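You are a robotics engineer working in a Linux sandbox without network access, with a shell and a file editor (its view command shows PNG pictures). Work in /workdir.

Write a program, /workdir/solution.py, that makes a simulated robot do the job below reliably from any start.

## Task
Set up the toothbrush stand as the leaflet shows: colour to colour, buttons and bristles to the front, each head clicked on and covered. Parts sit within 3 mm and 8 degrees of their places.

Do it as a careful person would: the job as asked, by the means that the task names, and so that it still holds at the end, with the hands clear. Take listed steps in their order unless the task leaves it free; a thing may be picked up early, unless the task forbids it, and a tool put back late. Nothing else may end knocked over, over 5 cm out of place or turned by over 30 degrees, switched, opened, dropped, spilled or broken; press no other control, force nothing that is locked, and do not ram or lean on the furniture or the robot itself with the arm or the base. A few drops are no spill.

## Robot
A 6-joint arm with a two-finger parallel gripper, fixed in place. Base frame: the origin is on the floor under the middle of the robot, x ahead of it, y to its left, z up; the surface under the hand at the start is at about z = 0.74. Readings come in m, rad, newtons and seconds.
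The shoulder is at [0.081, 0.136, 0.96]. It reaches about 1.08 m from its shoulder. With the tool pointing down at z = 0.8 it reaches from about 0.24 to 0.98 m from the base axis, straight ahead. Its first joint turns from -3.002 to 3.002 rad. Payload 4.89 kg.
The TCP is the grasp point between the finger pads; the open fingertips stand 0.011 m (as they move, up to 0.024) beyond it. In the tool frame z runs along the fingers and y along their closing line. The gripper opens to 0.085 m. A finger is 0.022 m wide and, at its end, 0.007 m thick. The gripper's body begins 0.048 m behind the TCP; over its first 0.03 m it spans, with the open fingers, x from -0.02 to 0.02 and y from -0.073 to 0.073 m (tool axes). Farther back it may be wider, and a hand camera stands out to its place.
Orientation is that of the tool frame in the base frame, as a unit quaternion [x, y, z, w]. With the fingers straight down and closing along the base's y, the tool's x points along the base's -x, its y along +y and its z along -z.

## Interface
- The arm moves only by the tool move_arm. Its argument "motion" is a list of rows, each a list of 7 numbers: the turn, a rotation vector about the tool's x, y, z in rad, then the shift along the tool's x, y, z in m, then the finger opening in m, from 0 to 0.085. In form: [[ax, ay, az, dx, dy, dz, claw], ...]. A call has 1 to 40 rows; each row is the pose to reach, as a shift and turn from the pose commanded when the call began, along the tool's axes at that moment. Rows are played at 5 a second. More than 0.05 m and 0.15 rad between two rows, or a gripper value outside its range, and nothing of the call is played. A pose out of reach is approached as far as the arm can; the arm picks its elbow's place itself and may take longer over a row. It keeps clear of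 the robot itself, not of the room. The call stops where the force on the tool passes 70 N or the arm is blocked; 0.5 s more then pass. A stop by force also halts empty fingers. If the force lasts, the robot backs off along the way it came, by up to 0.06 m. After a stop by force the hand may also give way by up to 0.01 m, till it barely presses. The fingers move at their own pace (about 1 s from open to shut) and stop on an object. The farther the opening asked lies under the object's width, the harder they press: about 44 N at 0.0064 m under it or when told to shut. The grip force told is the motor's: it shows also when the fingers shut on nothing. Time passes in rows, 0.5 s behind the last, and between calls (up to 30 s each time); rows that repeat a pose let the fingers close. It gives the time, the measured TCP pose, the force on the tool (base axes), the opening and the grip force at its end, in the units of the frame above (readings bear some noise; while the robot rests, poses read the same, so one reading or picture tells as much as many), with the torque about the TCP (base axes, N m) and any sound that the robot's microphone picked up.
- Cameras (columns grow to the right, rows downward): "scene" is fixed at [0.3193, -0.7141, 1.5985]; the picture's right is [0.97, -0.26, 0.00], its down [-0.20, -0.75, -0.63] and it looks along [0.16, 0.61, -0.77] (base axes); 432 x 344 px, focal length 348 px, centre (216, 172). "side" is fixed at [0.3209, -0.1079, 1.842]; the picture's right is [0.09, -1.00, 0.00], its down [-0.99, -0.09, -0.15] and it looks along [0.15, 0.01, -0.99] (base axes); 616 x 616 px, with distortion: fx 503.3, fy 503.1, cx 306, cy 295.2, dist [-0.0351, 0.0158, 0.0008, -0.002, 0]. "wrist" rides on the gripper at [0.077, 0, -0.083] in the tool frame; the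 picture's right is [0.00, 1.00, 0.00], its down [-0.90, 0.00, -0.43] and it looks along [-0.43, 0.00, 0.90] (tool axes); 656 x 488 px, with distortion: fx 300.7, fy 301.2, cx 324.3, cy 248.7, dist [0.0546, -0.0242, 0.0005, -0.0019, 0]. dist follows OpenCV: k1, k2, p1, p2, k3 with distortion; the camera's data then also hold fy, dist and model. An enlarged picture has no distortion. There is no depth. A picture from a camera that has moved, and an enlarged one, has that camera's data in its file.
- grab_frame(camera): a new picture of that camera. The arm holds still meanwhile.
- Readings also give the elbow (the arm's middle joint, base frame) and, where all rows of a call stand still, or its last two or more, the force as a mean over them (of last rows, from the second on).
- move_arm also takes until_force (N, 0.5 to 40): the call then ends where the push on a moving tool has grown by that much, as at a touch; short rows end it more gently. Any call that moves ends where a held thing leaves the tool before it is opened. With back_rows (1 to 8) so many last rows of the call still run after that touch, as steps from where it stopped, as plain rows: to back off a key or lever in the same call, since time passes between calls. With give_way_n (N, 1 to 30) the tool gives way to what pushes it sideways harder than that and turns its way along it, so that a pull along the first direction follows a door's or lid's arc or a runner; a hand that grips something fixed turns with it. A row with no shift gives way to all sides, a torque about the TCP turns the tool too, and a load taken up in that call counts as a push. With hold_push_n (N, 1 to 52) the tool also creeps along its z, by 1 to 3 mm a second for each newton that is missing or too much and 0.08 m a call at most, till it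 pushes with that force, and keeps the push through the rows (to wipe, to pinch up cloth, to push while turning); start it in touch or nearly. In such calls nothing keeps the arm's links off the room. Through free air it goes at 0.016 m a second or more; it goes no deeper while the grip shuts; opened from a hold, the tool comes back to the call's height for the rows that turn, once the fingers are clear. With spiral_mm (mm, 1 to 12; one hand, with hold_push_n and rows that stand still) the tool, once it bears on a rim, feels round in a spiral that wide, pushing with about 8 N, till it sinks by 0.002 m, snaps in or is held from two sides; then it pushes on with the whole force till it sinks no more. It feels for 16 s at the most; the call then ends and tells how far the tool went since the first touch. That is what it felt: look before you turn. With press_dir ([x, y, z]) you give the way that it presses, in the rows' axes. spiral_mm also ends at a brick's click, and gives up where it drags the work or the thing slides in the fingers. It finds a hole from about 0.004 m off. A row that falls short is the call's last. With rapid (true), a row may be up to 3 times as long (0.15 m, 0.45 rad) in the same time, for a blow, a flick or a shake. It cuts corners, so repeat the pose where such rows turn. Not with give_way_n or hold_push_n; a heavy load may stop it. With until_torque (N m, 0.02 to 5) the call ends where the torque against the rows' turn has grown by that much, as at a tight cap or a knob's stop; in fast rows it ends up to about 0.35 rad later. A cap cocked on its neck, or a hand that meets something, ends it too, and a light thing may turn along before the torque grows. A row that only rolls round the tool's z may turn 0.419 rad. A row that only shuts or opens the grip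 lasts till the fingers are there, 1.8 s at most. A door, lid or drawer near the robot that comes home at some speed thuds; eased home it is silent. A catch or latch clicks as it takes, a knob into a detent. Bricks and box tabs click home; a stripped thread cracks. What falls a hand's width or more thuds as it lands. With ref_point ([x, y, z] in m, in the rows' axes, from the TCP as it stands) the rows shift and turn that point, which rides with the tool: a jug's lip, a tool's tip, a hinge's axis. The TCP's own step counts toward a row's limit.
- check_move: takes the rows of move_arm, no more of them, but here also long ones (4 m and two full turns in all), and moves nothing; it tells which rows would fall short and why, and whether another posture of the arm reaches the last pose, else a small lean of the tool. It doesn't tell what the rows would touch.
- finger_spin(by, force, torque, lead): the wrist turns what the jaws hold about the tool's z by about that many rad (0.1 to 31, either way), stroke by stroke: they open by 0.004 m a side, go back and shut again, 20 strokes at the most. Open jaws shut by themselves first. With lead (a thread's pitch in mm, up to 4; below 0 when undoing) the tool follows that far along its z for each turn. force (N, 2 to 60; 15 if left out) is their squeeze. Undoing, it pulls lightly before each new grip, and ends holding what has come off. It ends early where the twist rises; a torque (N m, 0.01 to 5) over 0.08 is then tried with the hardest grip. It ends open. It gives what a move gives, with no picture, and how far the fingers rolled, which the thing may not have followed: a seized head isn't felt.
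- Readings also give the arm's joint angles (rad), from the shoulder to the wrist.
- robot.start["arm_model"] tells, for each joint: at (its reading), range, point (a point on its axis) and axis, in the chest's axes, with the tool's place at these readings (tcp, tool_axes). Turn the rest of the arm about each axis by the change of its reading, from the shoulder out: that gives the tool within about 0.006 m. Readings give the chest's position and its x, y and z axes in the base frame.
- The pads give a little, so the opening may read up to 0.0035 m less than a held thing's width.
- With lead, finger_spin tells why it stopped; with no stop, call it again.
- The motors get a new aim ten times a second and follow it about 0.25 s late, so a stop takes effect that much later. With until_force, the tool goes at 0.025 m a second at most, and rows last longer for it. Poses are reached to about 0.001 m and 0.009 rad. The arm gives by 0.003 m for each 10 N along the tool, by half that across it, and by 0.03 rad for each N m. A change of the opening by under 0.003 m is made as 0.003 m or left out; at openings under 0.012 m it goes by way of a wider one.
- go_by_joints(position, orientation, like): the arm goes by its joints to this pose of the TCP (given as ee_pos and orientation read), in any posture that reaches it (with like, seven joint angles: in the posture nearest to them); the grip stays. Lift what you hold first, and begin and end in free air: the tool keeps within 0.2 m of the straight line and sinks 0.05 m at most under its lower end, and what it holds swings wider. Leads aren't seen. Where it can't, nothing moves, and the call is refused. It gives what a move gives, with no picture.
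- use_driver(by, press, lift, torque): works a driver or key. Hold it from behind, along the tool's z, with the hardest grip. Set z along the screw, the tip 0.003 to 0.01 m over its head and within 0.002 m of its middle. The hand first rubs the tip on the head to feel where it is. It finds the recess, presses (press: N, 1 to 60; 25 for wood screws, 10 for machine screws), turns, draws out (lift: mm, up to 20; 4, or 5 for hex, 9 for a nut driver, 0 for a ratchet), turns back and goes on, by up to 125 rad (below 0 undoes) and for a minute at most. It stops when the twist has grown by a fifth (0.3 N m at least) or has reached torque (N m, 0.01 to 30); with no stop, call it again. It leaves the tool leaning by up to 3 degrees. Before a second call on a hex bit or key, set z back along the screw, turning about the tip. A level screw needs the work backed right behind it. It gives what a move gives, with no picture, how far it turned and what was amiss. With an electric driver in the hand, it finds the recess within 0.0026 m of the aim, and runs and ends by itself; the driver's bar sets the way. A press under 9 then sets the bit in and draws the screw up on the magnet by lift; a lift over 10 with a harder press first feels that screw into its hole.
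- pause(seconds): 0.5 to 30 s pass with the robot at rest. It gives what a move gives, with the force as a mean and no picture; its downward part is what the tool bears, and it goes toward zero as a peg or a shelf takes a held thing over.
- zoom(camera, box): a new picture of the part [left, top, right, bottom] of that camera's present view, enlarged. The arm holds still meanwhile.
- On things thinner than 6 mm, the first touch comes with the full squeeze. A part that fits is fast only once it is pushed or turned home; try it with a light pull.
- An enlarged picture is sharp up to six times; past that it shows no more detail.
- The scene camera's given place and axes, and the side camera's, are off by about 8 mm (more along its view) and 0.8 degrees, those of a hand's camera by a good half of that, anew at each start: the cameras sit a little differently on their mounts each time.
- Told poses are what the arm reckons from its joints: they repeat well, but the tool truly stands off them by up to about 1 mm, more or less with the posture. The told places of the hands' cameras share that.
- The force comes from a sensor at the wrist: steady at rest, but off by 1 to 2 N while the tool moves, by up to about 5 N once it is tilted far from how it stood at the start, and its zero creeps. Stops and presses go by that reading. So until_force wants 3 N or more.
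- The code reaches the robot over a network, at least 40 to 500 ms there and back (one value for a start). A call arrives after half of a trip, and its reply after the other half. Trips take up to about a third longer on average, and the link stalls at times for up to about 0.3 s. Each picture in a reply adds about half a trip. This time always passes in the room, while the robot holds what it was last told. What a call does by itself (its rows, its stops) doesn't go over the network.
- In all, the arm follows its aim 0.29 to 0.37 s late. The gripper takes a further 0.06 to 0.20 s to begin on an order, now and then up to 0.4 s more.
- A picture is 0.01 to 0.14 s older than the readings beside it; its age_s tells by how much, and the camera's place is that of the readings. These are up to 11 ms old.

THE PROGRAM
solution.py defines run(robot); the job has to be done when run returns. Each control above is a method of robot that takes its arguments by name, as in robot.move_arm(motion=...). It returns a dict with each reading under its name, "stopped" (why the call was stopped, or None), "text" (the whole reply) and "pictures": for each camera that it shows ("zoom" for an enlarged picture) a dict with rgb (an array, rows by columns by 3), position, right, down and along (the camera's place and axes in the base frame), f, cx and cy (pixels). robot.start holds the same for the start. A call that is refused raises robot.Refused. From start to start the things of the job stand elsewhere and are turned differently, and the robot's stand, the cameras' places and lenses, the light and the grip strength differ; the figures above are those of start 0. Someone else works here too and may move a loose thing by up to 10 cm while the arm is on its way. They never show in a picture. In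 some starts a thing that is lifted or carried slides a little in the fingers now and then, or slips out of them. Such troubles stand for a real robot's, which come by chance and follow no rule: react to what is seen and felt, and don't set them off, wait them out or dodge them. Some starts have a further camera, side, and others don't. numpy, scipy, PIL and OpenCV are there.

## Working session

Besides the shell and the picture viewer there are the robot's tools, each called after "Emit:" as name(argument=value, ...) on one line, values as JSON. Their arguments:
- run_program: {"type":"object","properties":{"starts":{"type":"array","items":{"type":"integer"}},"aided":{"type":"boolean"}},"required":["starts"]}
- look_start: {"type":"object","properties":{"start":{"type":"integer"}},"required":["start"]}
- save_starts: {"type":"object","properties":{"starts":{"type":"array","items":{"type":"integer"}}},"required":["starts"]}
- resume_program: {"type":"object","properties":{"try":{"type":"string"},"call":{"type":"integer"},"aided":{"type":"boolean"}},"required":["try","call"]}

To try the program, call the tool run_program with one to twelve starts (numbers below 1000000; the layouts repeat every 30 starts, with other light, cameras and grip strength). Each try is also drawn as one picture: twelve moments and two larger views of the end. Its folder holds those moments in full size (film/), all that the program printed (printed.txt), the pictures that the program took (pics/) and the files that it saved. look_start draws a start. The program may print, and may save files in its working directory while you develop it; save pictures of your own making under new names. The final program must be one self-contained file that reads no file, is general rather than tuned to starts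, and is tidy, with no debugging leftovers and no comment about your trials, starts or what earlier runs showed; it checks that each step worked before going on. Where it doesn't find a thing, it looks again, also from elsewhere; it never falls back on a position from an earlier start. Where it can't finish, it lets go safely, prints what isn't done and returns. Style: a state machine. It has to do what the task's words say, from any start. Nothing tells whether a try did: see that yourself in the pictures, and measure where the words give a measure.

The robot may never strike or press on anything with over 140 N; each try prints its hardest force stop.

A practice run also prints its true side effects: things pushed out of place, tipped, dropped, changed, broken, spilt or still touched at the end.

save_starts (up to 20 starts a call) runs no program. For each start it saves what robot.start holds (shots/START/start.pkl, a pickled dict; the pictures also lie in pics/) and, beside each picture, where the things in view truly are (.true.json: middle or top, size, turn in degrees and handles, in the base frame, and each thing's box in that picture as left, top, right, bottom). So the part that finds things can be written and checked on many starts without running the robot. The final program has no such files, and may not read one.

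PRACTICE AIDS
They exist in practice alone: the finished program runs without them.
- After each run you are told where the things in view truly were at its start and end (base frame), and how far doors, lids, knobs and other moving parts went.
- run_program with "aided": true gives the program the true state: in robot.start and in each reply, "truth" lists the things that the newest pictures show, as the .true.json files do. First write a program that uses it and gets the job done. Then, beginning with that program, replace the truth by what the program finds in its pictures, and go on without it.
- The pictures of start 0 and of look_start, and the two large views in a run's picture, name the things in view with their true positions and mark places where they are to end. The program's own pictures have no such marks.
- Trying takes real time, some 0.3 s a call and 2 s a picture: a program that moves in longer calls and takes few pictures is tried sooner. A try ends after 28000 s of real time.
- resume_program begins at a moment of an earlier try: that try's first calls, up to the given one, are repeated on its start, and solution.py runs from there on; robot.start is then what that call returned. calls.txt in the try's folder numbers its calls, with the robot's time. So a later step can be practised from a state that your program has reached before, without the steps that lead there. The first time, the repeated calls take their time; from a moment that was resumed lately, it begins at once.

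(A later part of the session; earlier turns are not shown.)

```bash
cd /workdir && cat dev/p5*.py
```

```text
# ------------------------------------------------------------------ planning

@dataclass
class Grip:
    """A way to hold a part: the TCP's height over its foot, its width there, how far under that the
    jaws are told to shut, their play on each side when open, the tool's turns about the part, and
    the share by which a soft part is flattened."""
    height: float
    width: float
    squeeze: float
    play: float
    turns: tuple = tuple(range(0, 360, 15))
    cost: float = 0.0
    give: float = 0.0

    @property
    def opening(self):
        return self.width + 2 * self.play


# A handle is held low only where the pads keep off its button; a head and the tube by their flat sides.
GRIPS = {"cup": [Grip(.068, .0552, .004, .008, give=0.015)],
         "floss": [Grip(.048, .0356, .004, .006)],
         "tube": [Grip(.080, .0235, .004, .007, (0, 180), give=0.105), Grip(.100, .0163, .004, .007, (0, 180), 0.008, 0.105)],
         "handle": [Grip(.114, .028, .006, .005, (55, 70, 90, 110, 125, 235, 250, 270, 290, 305)),
                    Grip(.1265, .0274, .006, .005, cost=0.008)],
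         "head": [Grip(.062, .0108, .0108, .005, (90, 270))],
         "cover": [Grip(.029, .0252, .004, .006)]}
FALLEN_GRIPS = {"cup": [Grip(.046, .0525, .004, .008), Grip(.02, .050, .004, .005, cost=0.005), Grip(.066, .055, .004, .005, cost=0.005)],
                "floss": [Grip(.028, .0356, .004, .006)],
                "tube": [Grip(.045, .0325, .004, .007), Grip(.014, .0316, .005, .005, cost=0.005)],
                "handle": [Grip(.066, .028, .006, .006), Grip(.04, .028, .006, .005, cost=0.005)],
                "head": [Grip(.012, .0138, .005, .006)],
                "cover": [Grip(.016, .0252, .004, .006)]}
TIP_ROOM = 0.0025


@dataclass
class Grasp:
    """A grip and the part's pose in the tool's frame.

    axes: how the part is to rest on the table; aside: it goes there first, and not to its place.
    """
    grip: Grip
    held: Pose
    axes: np.ndarray
    aside: bool = False

    def tool(self, pose):
        return pose @ self.held.inverse()


def cheapest_way(points, risks, stride):
    """The indices of the points on the way from the first to the second with the least sum of length times risk; or None."""
    a, b = cKDTree(points[:, :2]).query_pairs(stride, output_type="ndarray").T
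    costs = (np.linalg.norm(points[a] - points[b], axis=1) + 1e-4) * (risks[a] + risks[b])
    _, onward = dijkstra(coo_matrix((costs, (a, b)), (len(points),) * 2), False, 1, True)
    order = [0]
    while onward[order[-1]] >= 0:
        order.append(onward[order[-1]])
    return order if order[-1] == 1 else None


class Planner:
    """Finds grasps, viewpoints and ways that keep the hand and the arm off everything."""
    AMPLE, LEAST, LIFT = 0.012, 0.0015, 0.028

    def __init__(self, arm, world):
        self.arm, self.links, self.world = arm, arm.links, world

    def floor(self, tool, opening, obstacles, load=(), room=0.03, wary=True):
        """The least height at which the tool is clear above all that is under it."""
        points, spine = tool(np.vstack([hand_points(opening), np.reshape(load, (-1, 3))])), self.links.spine(tool)
        return tool.t[2] + max(obstacles.rise(points, room, wary), obstacles.rise(spine, room + Linkage.RADIUS, wary))

    def above(self, tool, opening, obstacles, load=()):
        """The tool raised clear of all that stands near, as far as the arm reaches."""
        height = max(self.floor(tool, opening, obstacles, load), tool.t[2] + 0.05)
        return tool.at_height(min(height, self.links.ceiling(tool)))

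    def route(self, start, goal, opening, obstacles, load=()):
        """One arch from start to goal, no higher than is safe; None if the arm doesn't reach so high."""
        path = self.links.between(start, goal, int(np.linalg.norm(goal.t - start.t) / 0.03) + 2)
        floors = maximum_filter([self.floor(p, opening, obstacles, load) for p in path], 3)
        floors = np.maximum(floors, [p.t[2] for p in path])
        heights = np.minimum(np.maximum.accumulate(floors), np.maximum.accumulate(floors[::-1])[::-1])
        path = [p.at_height(min(height, self.links.ceiling(p))) for p, height in zip(path, heights)]
        for p, height in zip(path, heights):
            if p.t[2] < height and p.t[2] < self.floor(p, opening, obstacles, load, 0.006, False):
                return None
        return path + [goal]

    def low_route(self, start, goal, opening, obstacles, load):
        """A way to just over goal on which a slip would do least harm: low, round things and off the table's edges; or None."""
        def margin(tool):
            return min(self.AMPLE + 0.25 * apart([start.t, goal.t], tool.t).min(), 0.035)

        length, turns = apart(start.t, goal.t), self.links.between(start, goal, 60)
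        points, tools = np.vstack([hand_points(opening)[::3], load]), [start, goal]
        for spot in (start.t + goal.t) / 2 + grid(length / 2 + 0.2, 0.02):
            behind, ahead = apart([start.t, goal.t], spot)
            if 0 < behind + ahead < length + 0.4:
                tools.append(Pose(spot, turns[round(behind / (behind + ahead) * (len(turns) - 1))].R))
        tools = [p.shifted((obstacles.rise(p(points), margin(p)) - margin(p)) * UP) for p in tools]
        tools[2:] = [p for p in tools[2:] if self.links.reaches(p) and self.links.reaches(p.shifted(0.1 * UP))]
        spots = np.array([[*p(load.mean(0))[:2], p(load)[:, 2].min() - self.world.table] for p in tools])
        drops, free = spots[:, 2], obstacles.elbow_room(spots, self.world.table)
        crowding = ramp(-free, -0.05, 0.1) + 2 * ramp(-free, -0.005, 0.03)
        falling_off = np.exp(-np.maximum(self.world.inland(spots), -0.05) / (0.045 + 0.4 * drops))
        order = cheapest_way(np.array([p.t for p in tools]), (1 + 30 * drops) * (1 + crowding) + 12 * falling_off, 0.03)
        if order is None:
            return None
        path = [start] + [p for a, b in zip(order, order[1:]) for p in self.links.between(tools[a], tools[b], 2)[1:]]
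        floors = [self.floor(p, opening, obstacles, load, 0.8 * margin(p), False) - 0.8 * margin(p) + self.LIFT for p in path]
        floors[-1] = max(floors[-1], goal.t[2])
        path = [p.at_height(z) for p, z in zip(path, minimum_filter(maximum_filter(floors, 7), 5))]
        return path if all(self.links.reaches(p) for p in path) else None

    def room(self, tool, opening, obstacles):
        """How well hand and arm fit there: their clearance, less something near limits and snags; -1 if they don't."""
        if not self.links.reaches(tool):
            return -1.0
        headroom, roll = self.links.ceiling(tool) - tool.t[2], abs(self.links.solve(tool)[1])
        points = tool(hand_points(opening))
        arm_room = obstacles.clearance(self.links.spine(tool), self.AMPLE + Linkage.RADIUS) - Linkage.RADIUS
        if headroom < 0.06 or min(arm_room, obstacles.clearance(points, self.AMPLE)) < self.LEAST:
            return -1.0
        points[:, 2] = np.maximum(points[:, 2], points[:, 2].min() + 0.008)  # the tips may come near what is under them
        strain = 0.05 * max(0.16 - headroom, 0) + 0.01 * max(roll - 2.7, 0) + 1e-4 * roll
        return min(arm_room, obstacles.clearance(points, self.AMPLE)) - strain - 0.02 * self.world.snags_near(tool)

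    def hindrance(self, tool, points, obstacles):
        """By how much other things come too near the camera's lines of sight to those points."""
        eye = (tool @ self.arm.rig.mount()).t
        return self.AMPLE - obstacles.clearance(np.vstack([np.linspace(p, eye, 24)[1:-4] for p in points]), self.AMPLE)

    # ---- grasps

    def standing_grasps(self, part, tilt, obstacles):
        """The ways to take a standing part with the tool leaning by tilt degrees: (room, cost, grasp), the best first."""
        marks, options = part.pose(np.outer([0.3, 1], part.shape.height * UP)), []
        for grip in GRIPS[part.kind]:
            for turn, lean in product(grip.turns, {tilt, -tilt}):
                hand = Pose(grip.height * UP, tool_axes(rad(turn), rad(lean)))
                room = self.room(part.pose @ hand, grip.opening, obstacles)
                if room > -1:
                    cost = grip.cost + 1.5e-4 * tilt + 0.001 * (part.period > np.pi and turn > 180)
                    cost += 0.3 * self.hindrance((part.pose @ hand).shifted(0.08 * UP), marks, obstacles)
                    options.append((room, cost, Grasp(grip, hand.inverse(), about_z(part.pose.yaw))))
        return sorted(options, key=lambda o: o[1] - o[0])

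    def fallen_grasps(self, part, obstacles):
        """The ways to take a fallen part, to turn it a quarter turn nearer to upright or only to move it."""
        shape, pose, options = part.shape, part.pose, []
        inverted = pose.lean > rad(150)
        quarter = pose.lean - shape.leans[1 if inverted else 0]
        ways = rad(np.arange(0, 360, 30)) if inverted else [heading(pose.R[:, 2])]
        tilts = [(tilt, quarter) for tilt in (45, 30, 60, 15)] + [(tilt, 0) for tilt in (0, 15, -15, 30, -30, -45)]
        for grip, way, side, (tilt, turn) in product(FALLEN_GRIPS[part.kind], ways, (-1, 1), tilts):
            axes = rotation(-turn * about_z(way)[:, 1]) @ pose.R
            hand = Pose((shape.height - grip.height if inverted else grip.height) * UP,
                        pose.R.T @ tool_axes(way + np.pi * (side > 0), side * rad(tilt)))
            tips = box((-.011, .011), (-grip.width / 2, grip.width / 2), [fingertip(grip.width)])
            for rest in (pose.R, axes):
                lowest = (shape.set_on(rest, 0, 0, 0) @ hand)(tips)[:, 2].min()
                hand = hand.shifted(rest[2] * max(TIP_ROOM - lowest, 0))
            x, _, z = hand.inverse()(np.vstack([shape.skin, shape.points])).T
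            room = self.room(pose @ hand, grip.opening, obstacles)
            if room > -1 and (z > np.where(abs(x) < 0.026, -0.045, -0.068)).all():
                options.append((room, grip.cost + (1.5e-4 * abs(tilt - 45) if turn else 0.012), Grasp(grip, hand.inverse(), axes)))
        return sorted(options, key=lambda o: o[1] - o[0])

    def placing(self, part, grasp, place, obstacles):
        """The best of the part's like poses at that place: (room, pose)."""
        best = (-1.0, None)
        for spin in np.arange(0, 6.28, part.period or rad(15)):
            tool = grasp.tool(place.spun(spin))
            room = self.room(tool, grasp.grip.opening, obstacles)
            if room > best[0] and part.period < 2 * np.pi:
                room -= 0.2 * self.hindrance(tool.shifted(0.05 * UP), [place([0, 0, 0.03])], obstacles)
            best = max(best, (room, place.spun(spin)), key=lambda b: b[0])
        return best

    def carries(self, part, grasp, pose, obstacles):
        """Whether there is a way from where the part is to that pose."""
        return bool(self.route(grasp.tool(part.pose), grasp.tool(pose), grasp.grip.width, obstacles, grasp.held(part.shape.points)))

    def grasp(self, part, slot):
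        """The grasp with the most room where the part stands and at its place, or None."""
        obstacles, place = self.world.obstacles([part]), self.world.place_of(slot)
        best, score = None, -0.5
        for tilt in (0, 15, 30, 45):
            for room, cost, grasp in self.standing_grasps(part, tilt, obstacles):
                if room - cost <= score + 0.001:
                    break
                there, pose = self.placing(part, grasp, place, obstacles)
                if min(room, there) - cost > score and self.carries(part, grasp, pose, obstacles):
                    best, score = grasp, min(room, there) - cost
            if score > 0.008 - 1.5e-4 * (tilt + 15):
                break
        return best

    def any_grasps(self, part, obstacles):
        """The ways to take the part as it rests, wherever it is to go."""
        if part.fallen:
            return [grasp for _, _, grasp in self.fallen_grasps(part, obstacles)]
        return [grasp for tilt in (0, 15, 30, 45) for _, _, grasp in self.standing_grasps(part, tilt, obstacles)[:2]]

    def blocker(self, part):
        """A loose neighbour that can be put aside to make room round the part, or None."""
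        near = [p for p in self.world.known([part]) if p.slot is None and apart(p.middle, part.middle) < 0.15]
        near.sort(key=lambda p: apart(p.middle, part.middle) + (not self.any_grasps(part, self.world.obstacles([part, p]))))
        return next((p for p in near if self.detour(p)), None)

    def detour(self, part):
        """A grasp that takes the part to a free spot of the table, or None."""
        obstacles = self.world.obstacles([part])
        for grasp in self.any_grasps(part, obstacles):
            pose = self.spare_place(part, grasp, part.pose)
            if pose is not None and self.carries(part, grasp, pose, obstacles):
                grasp.aside = True
                return grasp
        return None

    def spare_place(self, part, grasp, now):
        """A pose on a bare spot of the table, near the present one, in which the part can be put down; or None.

        With the wrist rolled by a quarter turn there, the part can be taken again either way round.
        """
        world, obstacles = self.world, self.world.obstacles([part])
        spots = world.bare[(abs(apart(world.bare, [0, 0]) - 0.62) < 0.24) & (world.inland(world.bare) > 0.05)]
        for point in world.rack:
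            spots = spots[apart(spots, point) > 0.075]
        if not len(spots):
            return None
        free = obstacles.elbow_room(spots, world.table)
        merit = np.minimum(free, 0.14) + 0.6 * np.minimum(world.inland(spots), 0.17)
        merit -= 0.15 * apart(spots, now.t) + 0.15 * abs(apart(spots, [0, 0]) - 0.62)
        spots = spots[np.argsort(-merit)][free[np.argsort(-merit)] > 0.035 + part.shape.radius]
        best = (-1.0, None)
        for _ in range(24):
            if not len(spots) or best[0] > 0.005:
                break
            for turn in rad(np.arange(0, 360, 30)):
                pose = part.shape.set_on(about_z(turn) @ grasp.axes, *spots[0], world.table)
                tool = grasp.tool(pose)
                askew = 0 if part.fallen else abs(np.cos(self.links.solve(tool)[1]))
                best = max(best, (self.room(tool, grasp.grip.opening, obstacles) - 0.001 * askew, pose), key=lambda b: b[0])
            spots = spots[apart(spots, spots[0]) > 0.04]
        return best[1]

    # ---- viewpoints

    def viewpoint(self, target, azimuth, tilt, distance, obstacles):
        """The tool with its camera aimed at target, from that far or as much farther as is safe; or None."""
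        axes, mount = tool_axes(azimuth, tilt), self.arm.rig.mount()
        sight = axes @ mount.R[:, 2]
        tool = Pose(target - distance * sight - axes @ mount.t, axes)
        for _ in range(6):
            short = self.floor(tool, Arm.OPEN, obstacles) - tool.t[2]
            if short < 0.001:
                return tool if self.links.reaches(tool) and self.links.ceiling(tool) > tool.t[2] + 0.02 else None
            tool = tool.shifted(sight / sight[2] * short)
        return None

    def vantage(self, part, azimuth):
        """A viewpoint near that azimuth from which nothing hides the part, or None."""
        everything, others = self.world.obstacles(), self.world.obstacles([part])
        marks = part.pose(np.outer([0.3, 0.6, 1], part.shape.height * UP))
        options = []
        for turn, tilt in product((0, 20, -20, 40, -40), (-10,) if part.fallen else (12, 0, -10)):
            tool = self.viewpoint(marks[1], azimuth + rad(turn), rad(tilt), 0.2, everything)
            if tool is not None:
                options.append((self.hindrance(tool, marks + 0.015 * part.fallen * UP, others) + 1e-4 * (abs(turn) - tilt), tool))
        return min(options, key=lambda o: o[0])[1] if options else None
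```

```bash
cd /workdir && sed -n 1,290p dev/p6*.py
```

```text
# ------------------------------------------------------------------ the job

class State(Enum):
    SURVEY = auto()      # look over the table and find everything
    CALIBRATE = auto()   # measure the stand and the camera's mount
    CHOOSE = auto()      # the next place of the leaflet and a part for it
    EXAMINE = auto()     # find how a part rests that may have fallen
    INSPECT = auto()     # find which way the part is turned
    APPROACH = auto()    # go over it and see that all is still where it was
    MAKE_ROOM = auto()   # turn to a neighbour that is in the hand's way
    GRASP = auto()
    SET_DOWN = auto()    # put the part on a free spot of the table
    CARRY = auto()
    AIM = auto()         # measure the part in the fingers and the place under it
    INSERT = auto()
    CLICK = auto()       # push a head home with the fingers that hold it
    RELEASE = auto()
    VERIFY = auto()      # see that the part sits as it should
    PRESS = auto()       # push a head home with the shut fingers
    REVIEW = auto()      # see that all is still in its place
    RECOVER = auto()
    WITHDRAW = auto()
    REPORT = auto()
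    DONE = auto()


# Survey stops: distance and bearing of the TCP, the tool's turn from the bearing and its tilt (degrees).
STOPS = ((.46, -10, 0, 0), (.46, -48, 0, 0), (.70, -42, 0, -5), (.72, -24, 0, -5), (.72, -4, 0, -5), (.70, 20, 0, -5),
         (.46, 32, 0, 0))
FURTHER_STOPS = ((), ((.50, 52, 0, -10), (.38, 12, 0, -18), (.38, -30, 0, -18), (.52, -66, 0, -10), (.62, -14, 0, 0)),
                 ((.66, 22, -80, 0), (.76, -4, -85, 0), (.76, -22, 85, 0), (.66, -50, 80, 0), (.52, -36, 80, 0)))
MOST_TRIES, MOST_TROUBLES, MOST_SURVEYS = 12, 40, 24
AIM_GAP, MOST_SLIDE = 0.018, 0.04
# Where to try next when a part has met the rim of its place: tool x and y.
SEARCH = np.array([(0, 0), (0, 0), (1, 0), (-1, 0), (0, 1), (0, -1), (2, 0), (-2, 0)]) * 0.0007


class Job:
    """The state machine. Each state is the method of its name, which returns the next state.

    stale: the last survey no longer holds; searches: surveys since a place was last filled;
    in_way: the part is only to be put aside; droop: how much lower than last measured it may hang in the fingers.
    """

    def __init__(self, robot):
        self.arm, self.world = Arm(robot), World()
        self.planner = Planner(self.arm, self.world)
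        self.slot = self.part = self.plan = self.place = self.views = None
        self.holding = self.calibrated = self.stale = self.in_way = False
        self.surveys = self.searches = self.reviews = self.troubles = self.misses = self.looks = self.droop = 0

    def run(self):
        state = State.SURVEY
        while state is not State.DONE:
            dbg('==', state.name, self.slot and self.slot.name, 't', self.arm.reply["clock"])
            try:
                state = getattr(self, state.name.lower())()
            except Exception as trouble:
                print(f"{state.name.lower()}: {trouble}")
                dbg('!! TROUBLE', state.name, trouble if isinstance(trouble, Trouble) else _tb.format_exc())
                self.troubles += 1
                if state is State.WITHDRAW:
                    state = State.REPORT
                else:
                    state = State.RECOVER if self.troubles < MOST_TROUBLES else State.WITHDRAW

    # ---- moving

    @property
    def carried(self):
        """The pose of the part in the fingers."""
        return self.arm.pose @ self.plan.held

    @property
    def load(self):
        """Points of the part in the fingers, in the tool's frame."""
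        if not self.holding:
            return ()
        points = self.part.shape.points
        return self.plan.held(np.vstack([points, points - self.droop * UP]) if self.droop else points)

    @property
    def obstacles(self):
        return self.world.obstacles([self.part] if self.holding else [])

    def travel(self, goal, opening=None):
        """Over everything to goal. The fingers go to that opening once they are clear."""
        arm = self.arm
        path = self.planner.route(arm.aim, goal, max(arm.asked, opening or 0), self.obstacles, self.load)
        if path is None:
            raise Trouble("there is no clear way")
        if opening is not None and opening > arm.asked and path[0].t[2] > arm.aim.t[2] + 0.002:
            arm.move(path[0])
        arm.asked = arm.asked if opening is None else opening
        arm.move(*path)

    def hover(self, tool, opening=None):
        self.travel(self.planner.above(tool, opening or self.arm.asked, self.obstacles, self.load), opening)

    def bring(self, pose, height):
        """Carries the part to at least that height over pose: low, as long as it is known where everything stands."""
        arm, tool = self.arm, self.plan.tool(pose)
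        sure = not self.stale and self.world.known() == self.world.parts
        path = sure and self.planner.low_route(arm.aim, tool.shifted(height * UP), arm.asked, self.obstacles, self.load)
        dbg('   low', path and [round((p(self.load)[:, 2].min() - self.world.table) * 100) for p in path])
        if path:
            arm.move(*path, step=0.03)
        else:
            self.hover(tool)

    def clear_of(self, part, tool):
        """The tool, raised till the hand is just over the part."""
        lowest = tool(hand_points(self.arm.asked))[:, 2].min()
        return tool.shifted(max(part.pose(part.shape.points)[:, 2].max() + 0.008 - lowest, 0) * UP)

    def holds(self):
        self.arm.tighten()
        return self.arm.squeeze > 2 and self.arm.opening > 0.4 * self.plan.grip.width

    def let_go(self):
        """Opens the fingers and draws them up off the part."""
        arm, part = self.arm, self.part
        arm.set_opening(max(self.plan.grip.opening, arm.opening + 0.008))
        self.holding = False
        if arm.squeeze > 5:
            raise Trouble("the fingers don't open")
        arm.rise(self.clear_of(part, arm.aim).t[2] - arm.aim.t[2] + 0.03)

    # ---- looking

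    def look_at(self, part, reach):
        """An enlarged view of a standing part, and its fit."""
        corners = part.pose(box(*[(-part.shape.radius - reach, part.shape.radius + reach)] * 2, (0, part.shape.length)))
        view = self.arm.picture(corners, 1.1)
        return view, self.world.locate(part, view, reach)

    def face(self, part, azimuth):
        """Goes to see the part from about that azimuth. Returns whether there is such a viewpoint."""
        tool = self.planner.vantage(part, azimuth)
        if tool is not None:
            self.travel(tool)
        return tool is not None

    def find_front(self, part, azimuth):
        """Looks at a standing part from that azimuth, and on from all round. Returns whether its turn is sure."""
        part.yaw_known, failures = False, 0
        for step in (120, 120, 60, 120, 120, 60, 0):
            seen_from, azimuth = azimuth, azimuth + rad(step)
            if part.yaw_known or failures == 2 or not self.face(part, seen_from):
                continue
            view, fit = self.look_at(part, 0.008)
            if not fit.good:
                failures += 1
                continue
            part.pose, part.yaw_known = fit.pose, part.kind == "tube"
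            if part.kind == "head" and collar_colour(part, view, fit.mask) != part.colour:
                break
            if part.kind != "tube":
                yaw, clear = (button_yaw if part.kind == "handle" else tuft_yaw)(part, view, fit.mask)
                part.pose = part.pose.spun(yaw - part.pose.yaw)
                part.yaw_known = clear > 0.42 and faces(part.pose, FRONT, view) > 0.8
                dbg('   front', np.degrees(wrap(yaw)), clear, faces(part.pose, FRONT, view))
                if clear > 0.3 and abs(wrap(yaw + np.pi / 2 - seen_from)) > rad(10):
                    azimuth = yaw + np.pi / 2
        return part.yaw_known

    def not_there(self, part):
        self.world.mistaken.append((part.name, part.pose))
        part.doubtful = True
        return Trouble(f"the {part.name} can't be made out where it seemed to be")

    def measure_held(self, points):
        """Measures the part in the fingers, in a view that also shows those points. Returns the view."""
        if not self.holds():
            raise Trouble(f"the {self.part.name} has slipped out")
        view = self.arm.picture(np.vstack([self.carried(self.part.shape.points), points]), 1.15)
        fit = fit_held(self.part, self.carried, self.plan.grip.give, view)
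        if fit.good:
            self.plan.held = self.arm.pose.inverse() @ fit.pose
        self.droop = 0 if fit.good else MOST_SLIDE
        return view

    # ---- states: finding

    def survey(self):
        arm, world = self.arm, self.world
        if self.surveys == MOST_SURVEYS:
            return State.WITHDRAW
        self.views = []
        for distance, bearing, turn, tilt in STOPS + FURTHER_STOPS[self.searches % len(FURTHER_STOPS)]:
            tool = Pose(about_z(rad(bearing)) @ [distance, 0, world.table + 0.34], tool_axes(rad(bearing + turn), rad(tilt)))
            if self.planner.route(arm.aim, tool, Arm.OPEN, self.obstacles):
                self.travel(tool, Arm.OPEN)
                self.views.append(arm.picture())
        self.surveys, self.searches, self.stale = self.surveys + 1, self.searches + 1, False
        if not self.views:
            raise Trouble("no viewpoint can be reached")
        if world.stand is None:
            arm.rig.white = wood_white_point(self.views)
            for view in self.views:
                view.refresh()
        if not (self.calibrated and world.stand_stays(self.views)):
            stand = find_stand(Plan(self.views, world.table))
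            if stand is None and world.stand is None:
                return State.SURVEY
            world.move_stand(stand or world.stand)
            self.calibrated = False
        else:
            world.settle_doubts(self.views)
        world.read(self.views)
        return State.CHOOSE if self.calibrated else State.CALIBRATE

    def calibrate(self):
        arm, world, rig = self.arm, self.world, self.arm.rig
        corners = world.stand(box(*zip(-STAND_HALF, STAND_HALF), [STAND_TOP]))
        close, before = [], rig.correction
        for turn, tilt in ((0, 20), (0, -22), (70, 0), (140, -10), (-70, 0), (-140, -10), (-30, 10), (30, -10)):
            tool = self.planner.viewpoint(corners.mean(0), heading(world.stand.t) + rad(turn), rad(tilt), 0.31, self.obstacles)
            if tool is not None and self.planner.route(arm.aim, tool, Arm.OPEN, self.obstacles):
                self.travel(tool)
                close.append(arm.picture(corners, 1.15))
                if abs(turn) > 60:
                    self.views.append(arm.picture())
        result = calibrate(rig, world.stand, close, [world.stand_mask(view) for view in close])
        dbg('calibrated', len(close), result and (result[0].t, np.degrees(result[0].yaw), result[1]), rig.correction)
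        if result is None or result[1] > 0.0005:
            rig.correction = before
            raise Trouble("the stand can't be measured")
        world.move_stand(result[0])
        self.calibrated = True
        white = None if world.placed else white_point(world.stand, close)
        rig.white = rig.white if white is None else white
        for view in self.views:
            view.refresh()
        world.read(self.views)
        return State.CHOOSE

    def choose(self):
        world = self.world
        if self.stale:
            return State.SURVEY
        slot = next((s for s in world.slots if not s.done and s.tries < MOST_TRIES and (not s.base or s.base.done)), None)
        if slot is None:
            return State.REVIEW
        fitting = [slot.part] if slot.part else [
            p for p in world.known() if p.slot is None and p.kind == slot.kind and p.colour in ("", slot.colour)]
        slot.tries += 1 if fitting else 3
        if not fitting:
            print(f"choose: no part for the {slot.name} is in sight")
            world.upset |= self.searches > 1
            return State.SURVEY
        self.slot, self.in_way = slot, False
        self.part = min(fitting, key=lambda p: apart(p.middle, world.stand.t) + p.fallen + world.mistakes(p, p.pose))
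        if self.part.doubtful:
            return State.VERIFY if slot.part else State.EXAMINE
        return State.INSPECT

    def examine(self):
        part, views = self.part, []
        for turn in (0, 90, -90, 180):
            if len(views) < 2 and self.face(part, heading(part.middle) + rad(turn)):
                half = part.shape.length / 2 + 0.02
                views.append(self.arm.picture(part.middle + box((-half, half), (-half, half), [0]), 1.0))
        fit = self.world.examine(part, views) if views else None
        if fit is None or fit.merit < 0.6:
            raise self.not_there(part)
        part.pose, part.doubtful, part.yaw_known = fit.pose, False, False
        return State.INSPECT

    def inspect(self):
        part = self.part
        if part.period and not (part.fallen or part.yaw_known or self.find_front(part, heading(part.pose.t))):
            raise self.not_there(part)
        return State.APPROACH

    def approach(self):
        world, part = self.world, self.part
        direct = None if part.fallen or self.in_way else self.planner.grasp(part, self.slot)
        self.plan = direct or self.planner.detour(part)
        if self.plan is None:
            return State.MAKE_ROOM
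        dbg('   plan', self.plan.grip.height, 'aside' * self.plan.aside, 'az', np.degrees(wrap(azimuth_of(self.plan.tool(part.pose)))), 'tilt', 180 - np.degrees(self.plan.tool(part.pose).lean))
        self.hover(self.plan.tool(part.pose), self.plan.grip.opening)
        gone = world.vanished(self.arm.picture())
        if gone:
            raise Trouble(f"the {gone[0].name} isn't where it seemed to be")
        if not part.fallen:
            _, fit = self.look_at(part, 0.008)
```

```bash
cd /workdir && sed -n 290,540p dev/p6*.py
```

```text
            _, fit = self.look_at(part, 0.008)
            if not fit.good:
                raise self.not_there(part)
            shift, part.pose = apart(fit.pose.t, part.pose.t), fit.pose
            if part.period and shift > 0.003:
                part.yaw_known = False
                return State.CHOOSE
        return State.GRASP

    def make_room(self):
        other = None if self.in_way else self.planner.blocker(self.part)
        self.slot.tries += 1 if other else 3
        if other is None:
            raise Trouble(f"there is no room to take the {self.part.name}")
        self.part, self.in_way = other, True
        return State.EXAMINE if other.doubtful else State.INSPECT

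    # ---- states: moving a part

    def grasp(self):
        arm, part, grip = self.arm, self.part, self.plan.grip
        tool = self.plan.tool(part.pose)
        met = arm.touch(tool.at_height(arm.aim.t[2]), self.clear_of(part, tool), force=6, step=0.015)
        if met or arm.touch(tool, force=5, step=0.005) and arm.pose.t[2] > tool.t[2] + 0.002:
            self.world.snags.append(tool)
            raise Trouble(f"the arm met something on the way to the {part.name}")
        arm.set_opening(grip.width - grip.squeeze)
        if not self.holds() or abs(arm.opening - grip.width) > 0.004:
            raise Trouble(f"the fingers didn't shut on the {part.name}")
        held = arm.pose.inverse() @ part.pose
        self.plan.held = held.shifted([0, -held(grip.height * UP)[1], 0])
        depth = part.slot.depth if part.slot else 0
        if part.kind == "head" and not (part.slot or part.fallen) and part.support > self.world.table + RACK_TOP / 2:
            depth = PEG_TOP - RACK_TOP
            self.world.rack.append(part.pose.t)
        self.world.take(part)
        self.holding, self.droop = True, 0
        arm.rise(0.015 + depth, 0.008)
        return State.SET_DOWN if self.plan.aside else State.CARRY

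    def set_down(self):
        arm, world, part, plan = self.arm, self.world, self.part, self.plan
        place = self.planner.spare_place(part, plan, self.carried)
        if place is None:
            print(f"set_down: there is no free spot for the {part.name}")
            return State.WITHDRAW
        spot = place(part.shape.middle)
        world.bare = world.bare[apart(world.bare, spot) > 0.03]
        self.bring(place, 0.05)
        view = self.measure_held(ring(0, 0.04) + [*spot[:2], world.table])
        if not (self.droop or world.is_bare(view, spot, solids_of(part, self.carried))):
            raise Trouble(f"the spot for the {part.name} isn't free")
        goal = plan.tool(place)
        arm.move(goal.at_height(arm.aim.t[2]), goal.at_height(min(goal.t[2] + 0.03 + self.droop, arm.aim.t[2])), step=0.025)
        if not arm.touch(goal.shifted(-0.012 * UP)):
            raise Trouble(f"the {part.name} finds no ground")
        part.pose, part.doubtful, part.yaw_known = place, True, False
        self.let_go()
        return State.CHOOSE

    def carry(self):
        _, self.place = self.planner.placing(self.part, self.plan, self.world.place_of(self.slot), self.obstacles)
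        if self.place is None:
            raise Trouble(f"there is no room to put the {self.part.name} in")
        self.bring(self.place, self.slot.depth + AIM_GAP + 0.015)
        self.misses = self.looks = 0
        return State.AIM

    def aim(self):
        arm, world, part, slot = self.arm, self.world, self.part, self.slot
        around = ring(slot.depth, 0.06) if slot.base is None else box((-.02, .02), (-.02, .02), (-.07, 0))
        view = self.measure_held(self.place(around))
        self.looks += 1
        if self.droop or self.looks > 5 or part.kind == "head" and abs(arm.opening - self.plan.grip.width) > 0.0012:
            raise Trouble(f"the {part.name} doesn't sit well in the fingers")
        solids = solids_of(part, self.carried)
        if slot.base is None:
            fit = fit_edges(stand_edges, world.stand, [view], [.002, .002, 0, 0, 0, .003],
                            [world.stand_mask(view, [part], solids)], (.003, .002, .001, .0006), self.place.t)
            dbg('   stand', (fit.pose(slot.offset) - world.stand(slot.offset)) * 1000, np.degrees(fit.pose.yaw - world.stand.yaw), fit.share, fit.count)
        else:
            fit = world.locate(slot.base.part, view, 0.006, solids)
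        if not fit.good:
            raise Trouble(f"the place for the {part.name} isn't where it was")
        self.place = Pose(world.place_of(slot, fit.pose).t, self.place.R)
        ready = self.plan.tool(self.place).shifted((slot.depth + AIM_GAP) * UP)
        dbg('   change', np.linalg.norm(ready(self.load) - arm.aim(self.load), axis=1).max() * 1000)
        if np.linalg.norm(ready(self.load) - arm.aim(self.load), axis=1).max() > 0.004:
            if self.planner.room(self.plan.tool(self.place), self.plan.grip.opening, self.obstacles) == -1:
                raise Trouble(f"there is no room to put the {part.name} in as it is held")
            top = max(ready.t[2], arm.aim.t[2])
            arm.move(arm.aim.at_height(top), ready.at_height(top), ready, step=0.02)
            return State.AIM
        if slot.base is None:
            world.move_stand(fit.pose)
        else:
            slot.base.part.pose = fit.pose
        return State.INSERT

    def insert(self):
        arm, slot = self.arm, self.slot
        goal = self.plan.tool(self.place)
        goal = goal.shifted(about_z(azimuth_of(goal))[:, :2] @ SEARCH[self.misses])
        entry = goal.shifted(self.world.stand.R @ FRONT * 0.7 * COVER_BACK * (slot.kind == "cover"))
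        way = [entry.at_height(min(entry.t[2] + slot.depth + 0.007, arm.aim.t[2])), entry.shifted(0.7 * slot.depth * UP),
               goal.shifted(0.4 * slot.depth * UP)]
        for force in (4, 9):
            touched = arm.touch(*way, goal.shifted(-0.004 * UP), force=force)
            way, left = [], self.carried.t[2] - self.place.t[2]
            dbg('   left', left * 1000, touched)
            if left > slot.depth - 0.003 or not touched or slot.kind == "head" and left < 0.005:
                break
            if slot.kind == "head":
                return State.CLICK
            if left < 0.0025:
                slot.seated = True
                return State.RELEASE
        self.misses, self.looks = self.misses + 1, 0
        arm.rise(slot.depth + AIM_GAP - left, 0.01)
        if self.misses == len(SEARCH):
            raise Trouble(f"the {self.part.name} doesn't go in")
        return State.AIM

    def click(self):
        clicks = self.arm.clicks
        self.arm.press(50, self.plan.tool(self.place).t[2] - 0.014)
        self.slot.seated = self.arm.clicks > clicks
        return State.RELEASE

    def release(self):
        self.world.put(self.part, self.slot, self.place)
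        self.let_go()
        return State.VERIFY

    # ---- states: checking

    def verify(self):
        world, part, slot = self.world, self.part, self.slot
        place, front = world.place_of(slot), world.stand.yaw + np.pi / 2
        part.doubtful = slot.done = False
        if part.kind == "handle" and self.find_front(part, front):
            return self.judge(place)
        for turn in () if part.kind == "handle" else (None, 0, 60, -60):
            if turn is not None and not self.face(part, front + rad(turn)):
                continue
            view, fit = self.look_at(part, 0.004)
            if part.kind == "head" and not slot.seated:
                height = world.height_over_seat(part, view)
                if 0.004 < height < 0.013:
                    slot.tries += 1
                    return State.PRESS if slot.tries < MOST_TRIES else State.CHOOSE
                if height >= 0.013:
                    part.pose = place.shifted(height * UP)
                    return State.CHOOSE
            if fit.good:
                part.pose = fit.pose
                return self.judge(place)
        part.pose, part.yaw_known, part.doubtful = place, True, True
        raise Trouble(f"the {part.name} can't be made out in its place")

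    def judge(self, place):
        """Leaves the part if it sits well within the limits; those widen to the task's own as tries are used up."""
        part, slot = self.part, self.slot
        off = apart(part.middle, place(part.shape.middle) - self.world.stand.R @ [0, COVER_BACK * (part.kind == "cover"), 0])
        angle = max(part.pose.lean, abs(wrap(part.pose.yaw - place.yaw, part.period)) if part.period else 0)
        dbg('   VERIFY', slot.name, 'off', off * 1000, 'lean', np.degrees(part.pose.lean), 'angle', np.degrees(angle), 'seated', slot.seated)
        slot.done = off < 0.003 and angle < rad(min(4 + slot.tries, 8)) or part.kind == "head" and slot.seated
        if slot.done:
            self.searches = 0
        else:
            print(f"verify: the {slot.name} is off by {off * 1000:.1f} mm and {np.degrees(angle):.0f} degrees")
            part.pose = upright(*part.middle[:2], part.pose.t[2], part.pose.yaw)
        return State.CHOOSE

    def press(self):
        arm, part = self.arm, self.part
        top = self.world.place_of(self.slot)([0, 0.003, HEAD_TOP + fingertip(0)])
        tools = [Pose(top, tool_axes(a)) for a in rad(np.arange(0, 360, 30))]
        tool = max(tools, key=lambda t: self.planner.room(t, 0.0, self.world.obstacles([part])))
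        self.hover(tool, 0.0)
        arm.set_opening(0)
        clicks = arm.clicks
        if not arm.touch(tool.shifted(0.02 * UP), tool.shifted(-0.003 * UP), step=0.004):
            raise self.not_there(part)
        arm.press(62, top[2] - 0.024)
        self.slot.seated = arm.clicks > clicks
        arm.rise(0.05)
        arm.set_opening(0.04)
        return State.VERIFY

    def review(self):
        world = self.world
        self.reviews += 1
        middle = world.stand(0.09 * UP)
        for turn in (90, 150, 30) if self.reviews < 4 else ():
            tool = self.planner.viewpoint(middle, world.stand.yaw + rad(turn), rad(10), 0.3, self.obstacles)
            if tool is not None:
                self.travel(tool, Arm.OPEN)
                gone = world.missing(self.arm.picture(), world.placed)
                if gone:
                    self.part, self.slot = gone[0], gone[0].slot
                    self.slot.seated = False
                    return State.VERIFY
        return State.WITHDRAW

    # ---- states: troubles and the end

    def recover(self):
        arm, world, part = self.arm, self.world, self.part
        self.stale = True
        if not self.holding:
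            if self.plan and arm.asked < self.plan.grip.opening:
                arm.set_opening(self.plan.grip.opening)
            return State.SURVEY
        if self.holds():
            return State.SET_DOWN
        place = world.place_of(self.slot)
        self.holding = False
        arm.set_opening(self.plan.grip.opening)
        if apart(self.carried.t, place.t) < 0.006:
            world.put(part, self.slot, place)
            world.upset = True
            arm.rise(max(self.clear_of(part, arm.aim).t[2] - arm.aim.t[2] + 0.03, 0.002))
            return State.VERIFY
        world.lose(part)
        return State.SURVEY

    def withdraw(self):
        arm, part = self.arm, self.part
        if self.holding:
            back = self.plan.tool(part.pose)
            self.hover(back)
            arm.touch(back.shifted(-0.01 * UP), step=0.005)
            self.let_go()
        self.travel(Pose([0.42, 0, self.world.table + 0.38], tool_axes(0)), Arm.OPEN)
        return State.REPORT

    def report(self):
        left = [s.name for s in self.world.slots if not s.done]
        print("Not done: " + ", ".join(left) if left else "The stand is set up.")
        return State.DONE


def run(robot):
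    Job(robot).run()
```

```bash
cd /workdir && cat dev/t_ex.py dev/ov.py dev/lib.py dev/pics.py dev/harness.py; grep -n "examine\|TROUBLE\|read floss" runs/031_start97/dbg.txt | cut -c1-170 | head -80
```

```text
from t_read import *
from ov import setup
run=sys.argv[1]; st,L=load(run); rig=Rig(st)
for k in map(int,sys.argv[2].split(',')):
    Ps,nxt=surveys(L)[k]; rig.correction,rig.white=nxt['corr'].copy(),nxt['white'].copy()
    V=[view(P,rig,False) for P in Ps]; w=world_at(st,nxt); w.upset=True
    for p,x in zip(w.parts,Ps[0]['poses']):
        if p.slot is None: p.pose=ps(x)
    lib.__dict__['dbg']=lambda *a: print(*a) if a[1] in sys.argv[3].split(',') else None
    t0=time.time(); w.read(V); print('%.0fs'%(time.time()-t0))
    if 'examine' in nxt['tag']:
        i=L.index(nxt) if False else [P['call'] for P in L].index(nxt['call']); p=w.parts[nxt['part']]
        t0=time.time(); f=w.examine(p,[view(P,rig,False) for P in L[i:i+2]]); print('%.0fs'%(time.time()-t0),f.good)
from lib import *
import types
def setup(st,P):
    job=Job(types.SimpleNamespace(start=st)); w=job.world; v=view(P,job.arm.rig); w.stand=ps(P['stand']); w.leaflet=ps(P['leaflet'])
    for p,x,s in zip(w.parts,P['poses'],P['slots']):
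        p.pose=ps(x); p.yaw_known=True
        if s is not None: p.slot=w.slots[s]; p.slot.part=p
    job.part=None if P['part'] is None else w.parts[P['part']]
    return job,v
def drawfit(im,v,fit):
    for _,p,uv,n,tol in fit.edges:
        e=((v.project(fit.pose(p))-uv)*n).sum(1)/tol
        for u,k in zip(v.project(fit.pose(p)),e): cv2.circle(im,tuple(int(x) for x in np.rint(u*16)),14,(0,255,0) if abs(k)<1.5 else (0,0,255),-1,cv2.LINE_AA,4)
def overlay(st,P):
    job,v=setup(st,P); im=raw(P); p=job.part
    if p is not None and P['f']>330:
        if P['held'] is not None:
            job.plan=Grasp(GRIPS[p.kind][0],ps(P['held'])); job.arm.reply=dict(ee_pos=v.tool.t,orientation=Rotation.from_matrix(v.tool.R).as_quat()); f=job.fit_held(v)
        else:
            if 'inspect' in P['tag']: p.yaw_known=False
            f=job.world.locate(p,v,.008)
        pts,_=part_edges(p.shape)(f.pose,v); draw(im,v,f.pose(pts),(255,0,0)); drawfit(im,v,f)
    cv2.putText(im,'%d %s'%(P['call'],P['tag'][:24]),(4,18),0,.6,(0,0,0),2); return im
if __name__=='__main__':
    ims=[]
    for a in sys.argv[3:]:
        run,calls=a.split(':'); st,L=load(run); ims+=[overlay(st,min(L,key=lambda P:abs(P['call']-int(c)))) for c in calls.split(',')]
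    mont(ims,'/tmp/m.png',int(sys.argv[1]),float(sys.argv[2]))
import sys,time,glob; sys.path[:0]=['/workdir','/workdir/dev']
exec(compile(''.join(open(f).read() for f in sorted(glob.glob('/workdir/dev/p[0-9]_*.py'))),'all','exec'))
from truth import *; from mont import mont
np.set_printoptions(suppress=True,linewidth=200,precision=3)
def dbg(*a): print(*a)
PAL=np.array([(255,0,0),(255,255,0),(0,200,0),(0,0,255),(0,255,255),(255,0,255),(255,128,0),(255,255,255),(70,50,30)],np.float32)
def show(v): return np.clip(v.layers[...,:9]@PAL/255,0,255).astype(np.uint8)[...,::-1].copy()
def raw(P): return cv2.imdecode(P['rgb'],1)[...,::-1].copy()
def load(run):
    st,L=pickle.load(open(glob.glob(f'/workdir/runs/{run}*/log.pkl')[0] if '/' not in run else run,'rb')); return st,L
def view(P,rig,own=True):
    if own: rig.correction=P['corr'].copy(); rig.white=P['white'].copy()
    Q=dict(P); Q['rgb']=cv2.imdecode(P['rgb'],1); v=View(Q,P['ee'],P['w'],rig); v.P=P; return v
def ps(x): return None if x is None else Pose(*x)
def truth_of(p,T):
    key={'handle':p.colour+' toothbrush h','head':p.colour+' brush','cover':'cover'}.get(p.kind,p.kind)
    return np.array([t['centre'][:2]+[t['yaw']] for t in T if key in t['name']]).reshape(-1,3)
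def draw(im,v,pts,col=(0,0,255),s=1):
    for u in v.project(pts): cv2.circle(im,tuple(int(x) for x in np.rint((u+.5)*s*16-8)),8,col,-1,cv2.LINE_AA,4)
from lib import *
ims=[]
for a in sys.argv[3:]:
    run,calls=a.split(':'); st,L=load(run)
    for c in calls.split(','):
        P=min(L,key=lambda P:abs(P['call']-int(c))); im=raw(P); cv2.putText(im,'%d %s'%(P['call'],P['tag'][:24]),(4,18),0,.6,(0,0,0),2); ims.append(im)
mont(ims,'/tmp/m.png',int(sys.argv[1]),float(sys.argv[2]))


# ---- debug harness
import pickle as _pk, time as _time, traceback as _tb
_LOG=[]; _T0=_time.time(); _JOB=[None]
_vinit=View.__init__
def _vi(self,picture,position,opening,rig):
    _vinit(self,picture,position,opening,rig)
    P=dict(picture); P['rgb']=cv2.imencode('.png',P['rgb'])[1]; j=_JOB[0]
    import sys as _s
    f=_s._getframe(2); tag=[]
    while f and len(tag)<3 and f.f_code.co_name not in('run','_run'): tag.append(f.f_code.co_name); f=f.f_back
    ps=lambda p:None if p is None else (p.t.copy(),p.R.copy())
    P.update(ee=list(position),w=opening,tag='<'.join(tag),corr=rig.correction.copy(),white=np.array(rig.white),call=j.arm.robot._n,
      part=j.part and j.world.parts.index(j.part),held=ps(j.plan.held) if j.holding else None,stand=ps(j.world.stand),leaflet=ps(j.world.leaflet),poses=[ps(p.pose) for p in j.world.parts],slots=[p.slot and j.world.slots.index(p.slot) for p in j.world.parts])
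    self.index=len(_LOG); _LOG.append(P)
View.__init__=_vi
_jinit=Job.__init__
def _ji(self,robot):
    _JOB[0]=self; _jinit(self,robot)
Job.__init__=_ji
_run=run
def run(robot):
    np.set_printoptions(suppress=True,precision=4,linewidth=200)
    try: _run(robot)
    except Exception: print(_tb.format_exc()[-700:]); dbg(_tb.format_exc())
    st={k:v for k,v in robot.start.items()}
    _pk.dump((st,_LOG),open('log.pkl','wb'))
    print('pictures',len(_LOG),'real %.0f s'%(_time.time()-_T0))
_DBG=open('dbg.txt','w',buffering=1)
def dbg(*a):
    print('[%d]'%_JOB[0].arm.robot._n,*[('%.4f'%x if isinstance(x,float) else x) for x in a],file=_DBG)
_TRUE={}
def _note(reply):
    T=reply.get('truth') if isinstance(reply,dict) else None
    if not T: return
    _JOB[0]._truth=T
    for t in T:
        if 'centre' not in t: continue
        c=np.array(t['centre']); old=_TRUE.setdefault(t['name'],[])
        if not any(np.linalg.norm(c-o)<0.0025 for o in old):
            if old and _JOB[0].arm.robot._n>36: dbg('   TRUE',t['name'],c,t.get('yaw'),{k:v for k,v in t.items() if k not in('name','centre','yaw','box','size','handles')} or '')
            old.append(c)
_pic=Arm.picture
def _picture(self,*a,**k):
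    r=self.robot
    class Spy:
        def __getattr__(s,n):
            f=getattr(r,n)
            if n not in('grab_frame','zoom'): return f
            def g(**kw):
                out=f(**kw); _JOB[0]._truth=None; _note(out); return out
            return g
    self.robot=Spy()
    try: v=_pic(self,*a,**k)
    finally: self.robot=r
    _LOG[-1]['truth']=getattr(_JOB[0],'_truth',None)
    return v
Arm.picture=_picture
_play=Arm.play
def _pl(self,*a,**k):
    out=_play(self,*a,**k)
    for l in self.reply['text'].splitlines():
        if any(w in l for w in ('leant','struck','bump','thud','crack')): dbg('!! TEXT',l)
    return out
Arm.play=_pl
16:[15]    read floss (0.5, [0.559, -0.508, 0.764], 0)
43:[36]    read floss (0.79, [0.564, -0.496, 0.764], 0)
145:[74] !! TROUBLE CARRY the arm was stopped (stopped in row 6: the held thing left the tool; the commanded pose is now the measured one)
165:[91]    read floss (0.63, [0.616, -0.471, 0.758], 90) (0.34, [0.62, -0.479, 0.764], 180)
178:[95]    examine floss lean 0 yaw 0 [ 0.6073 -0.457   0.7645] share 0.1425 51 colour 0.2909
179:[95]    examine floss lean 91 yaw 23 [ 0.607  -0.4523  0.7591] share 0.2523 82 colour -0.0373
180:[95]    examine floss lean 90 yaw 176 [ 0.61   -0.4647  0.7584] share 0.1546 64 colour 0.5350
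181:[95]    examine floss lean 88 yaw -160 [ 0.6145 -0.47    0.7581] share 0.3026 115 colour 0.8855
182:[95]    examine floss lean 90 yaw -94 [ 0.619  -0.4582  0.7584] share 0.1587 60 colour 0.2894
183:[95]    examine floss lean 180 yaw 0 [ 0.6312 -0.4793  0.7642] share 0.0920 40 colour 0.2366
184:[95] !! TROUBLE EXAMINE the floss can't be made out where it seemed to be
205:[119]    read floss (0.29, [0.617, -0.473, 0.764], 180) (np.float64(0.28), [0.607, -0.455, 0.764], 0)
218:[123]    examine floss lean 0 yaw 0 [ 0.6076 -0.4563  0.7639] share 0.1373 49 colour 0.3791
219:[123]    examine floss lean 91 yaw 19 [ 0.6142 -0.4703  0.7593] share 0.3215 118 colour 0.1474
220:[123]    examine floss lean 90 yaw 177 [ 0.61   -0.4651  0.7577] share 0.1643 68 colour 0.5794
221:[123]    examine floss lean 91 yaw -160 [ 0.6147 -0.4714  0.7592] share 0.3227 111 colour 0.8353
222:[123]    examine floss lean 90 yaw -88 [ 0.6004 -0.4629  0.7582] share 0.1341 46 colour 0.2511
223:[123]    examine floss lean 180 yaw 0 [ 0.6337 -0.4715  0.7643] share 0.0668 29 colour 0.2575
224:[123] !! TROUBLE EXAMINE the floss can't be made out where it seemed to be
246:[148]    read floss (0.3, [0.615, -0.47, 0.758], 90) (np.float64(0.23), [0.613, -0.45, 0.764], 0)
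259:[152]    examine floss lean 0 yaw 0 [ 0.612  -0.4662  0.7643] share 0.1306 47 colour 0.2248
260:[152]    examine floss lean 89 yaw 21 [ 0.6152 -0.4728  0.759 ] share 0.3652 126 colour 0.0865
261:[152]    examine floss lean 89 yaw 175 [ 0.6112 -0.471   0.7582] share 0.1633 56 colour 0.5830
262:[152]    examine floss lean 91 yaw -160 [ 0.6149 -0.4716  0.7588] share 0.3285 113 colour 0.8323
263:[152]    examine floss lean 90 yaw -82 [ 0.6175 -0.4595  0.7583] share 0.1557 59 colour 0.2870
264:[152]    examine floss lean 180 yaw 0 [ 0.6217 -0.4638  0.7642] share 0.1114 48 colour 0.2211
265:[152] !! TROUBLE EXAMINE the floss can't be made out where it seemed to be
281:[166]    read floss (np.float64(0.28), [0.61, -0.45, 0.764], 0) (np.float64(0.24), [0.918, -0.268, 0.758], 90)
294:[170]    examine floss lean 0 yaw 0 [ 0.6079 -0.4613  0.764 ] share 0.1018 40 colour 0.2782
295:[170]    examine floss lean 91 yaw 17 [ 0.6154 -0.4701  0.7589] share 0.2825 124 colour 0.1172
296:[170]    examine floss lean 89 yaw 170 [ 0.6091 -0.465   0.7586] share 0.2391 99 colour 0.4885
297:[170]    examine floss lean 88 yaw -163 [ 0.6146 -0.4685  0.7594] share 0.2689 121 colour 0.9120
298:[170]    examine floss lean 90 yaw -87 [ 0.6224 -0.4594  0.7587] share 0.1823 74 colour 0.2212
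299:[170]    examine floss lean 180 yaw 0 [ 0.6192 -0.4635  0.7643] share 0.1162 51 colour 0.3774
300:[170] !! TROUBLE EXAMINE the floss can't be made out where it seemed to be
321:[194]    read floss (np.float64(0.23), [0.92, -0.27, 0.758], 90) (np.float64(0.04), [1.028, 0.201, 0.758], 90)
332:[194] !! TROUBLE EXAMINE the floss can't be made out where it seemed to be
354:[219]    read floss (np.float64(-0.01), [0.62, -0.479, 0.764], 180) (np.float64(-0.04), [1.005, 0.158, 0.758], 90)
367:[223]    examine floss lean 0 yaw 0 [ 0.6073 -0.458   0.7643] share 0.1634 58 colour 0.4907
368:[223]    examine floss lean 90 yaw 40 [ 0.6151 -0.4699  0.7583] share 0.1778 61 colour -0.0361
369:[223]    examine floss lean 90 yaw 165 [ 0.6101 -0.4659  0.7584] share 0.1671 69 colour 0.5384
370:[223]    examine floss lean 91 yaw -158 [ 0.6144 -0.4718  0.7597] share 0.3808 131 colour 0.8020
371:[223]    examine floss lean 90 yaw -73 [ 0.602  -0.4628  0.7582] share 0.1341 46 colour 0.2524
372:[223]    examine floss lean 180 yaw 0 [ 0.6247 -0.4618  0.7642] share 0.0984 42 colour 0.2826
403:[239]    examine floss lean 0 yaw 0 [ 0.6295 -0.5609  0.7638] share 0.1620 58 colour 0.4822
404:[239]    examine floss lean 90 yaw 82 [ 0.6221 -0.5644  0.7583] share 0.1948 67 colour 0.3270
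405:[239]    examine floss lean 90 yaw 142 [ 0.6282 -0.5687  0.7581] share 0.6852 283 colour 0.7887
406:[239]    examine floss lean 90 yaw -175 [ 0.6319 -0.5693  0.7584] share 0.1424 49 colour 0.3776
407:[239]    examine floss lean 91 yaw -38 [ 0.628  -0.569   0.7579] share 0.5688 215 colour 0.2379
408:[239]    examine floss lean 180 yaw 0 [ 0.6316 -0.5611  0.764 ] share 0.1537 65 colour 0.1815
436:[256]    examine floss lean 0 yaw 0 [ 0.5904 -0.5906  0.7641] share 0.7165 283 colour 0.8113
437:[256]    examine floss lean 89 yaw 62 [ 0.5943 -0.5961  0.7574] share 0.1860 77 colour 0.1399
438:[256]    examine floss lean 91 yaw 89 [ 0.5974 -0.5899  0.758 ] share 0.1508 73 colour 0.0674
439:[256]    examine floss lean 90 yaw 179 [ 0.5857 -0.5999  0.7583] share 0.1225 55 colour -0.0592
440:[256]    examine floss lean 89 yaw -17 [ 0.5848 -0.5989  0.7589] share 0.1514 68 colour 0.0774
441:[256]    examine floss lean 180 yaw 0 [ 0.5902 -0.5906  0.7629] share 0.5118 238 colour 0.1195
```

```bash
cd /workdir/dev && python3 pics.py 3 0.7 031_start97:93,95,121,123,221,223 && echo ok
```

```text
ok
```

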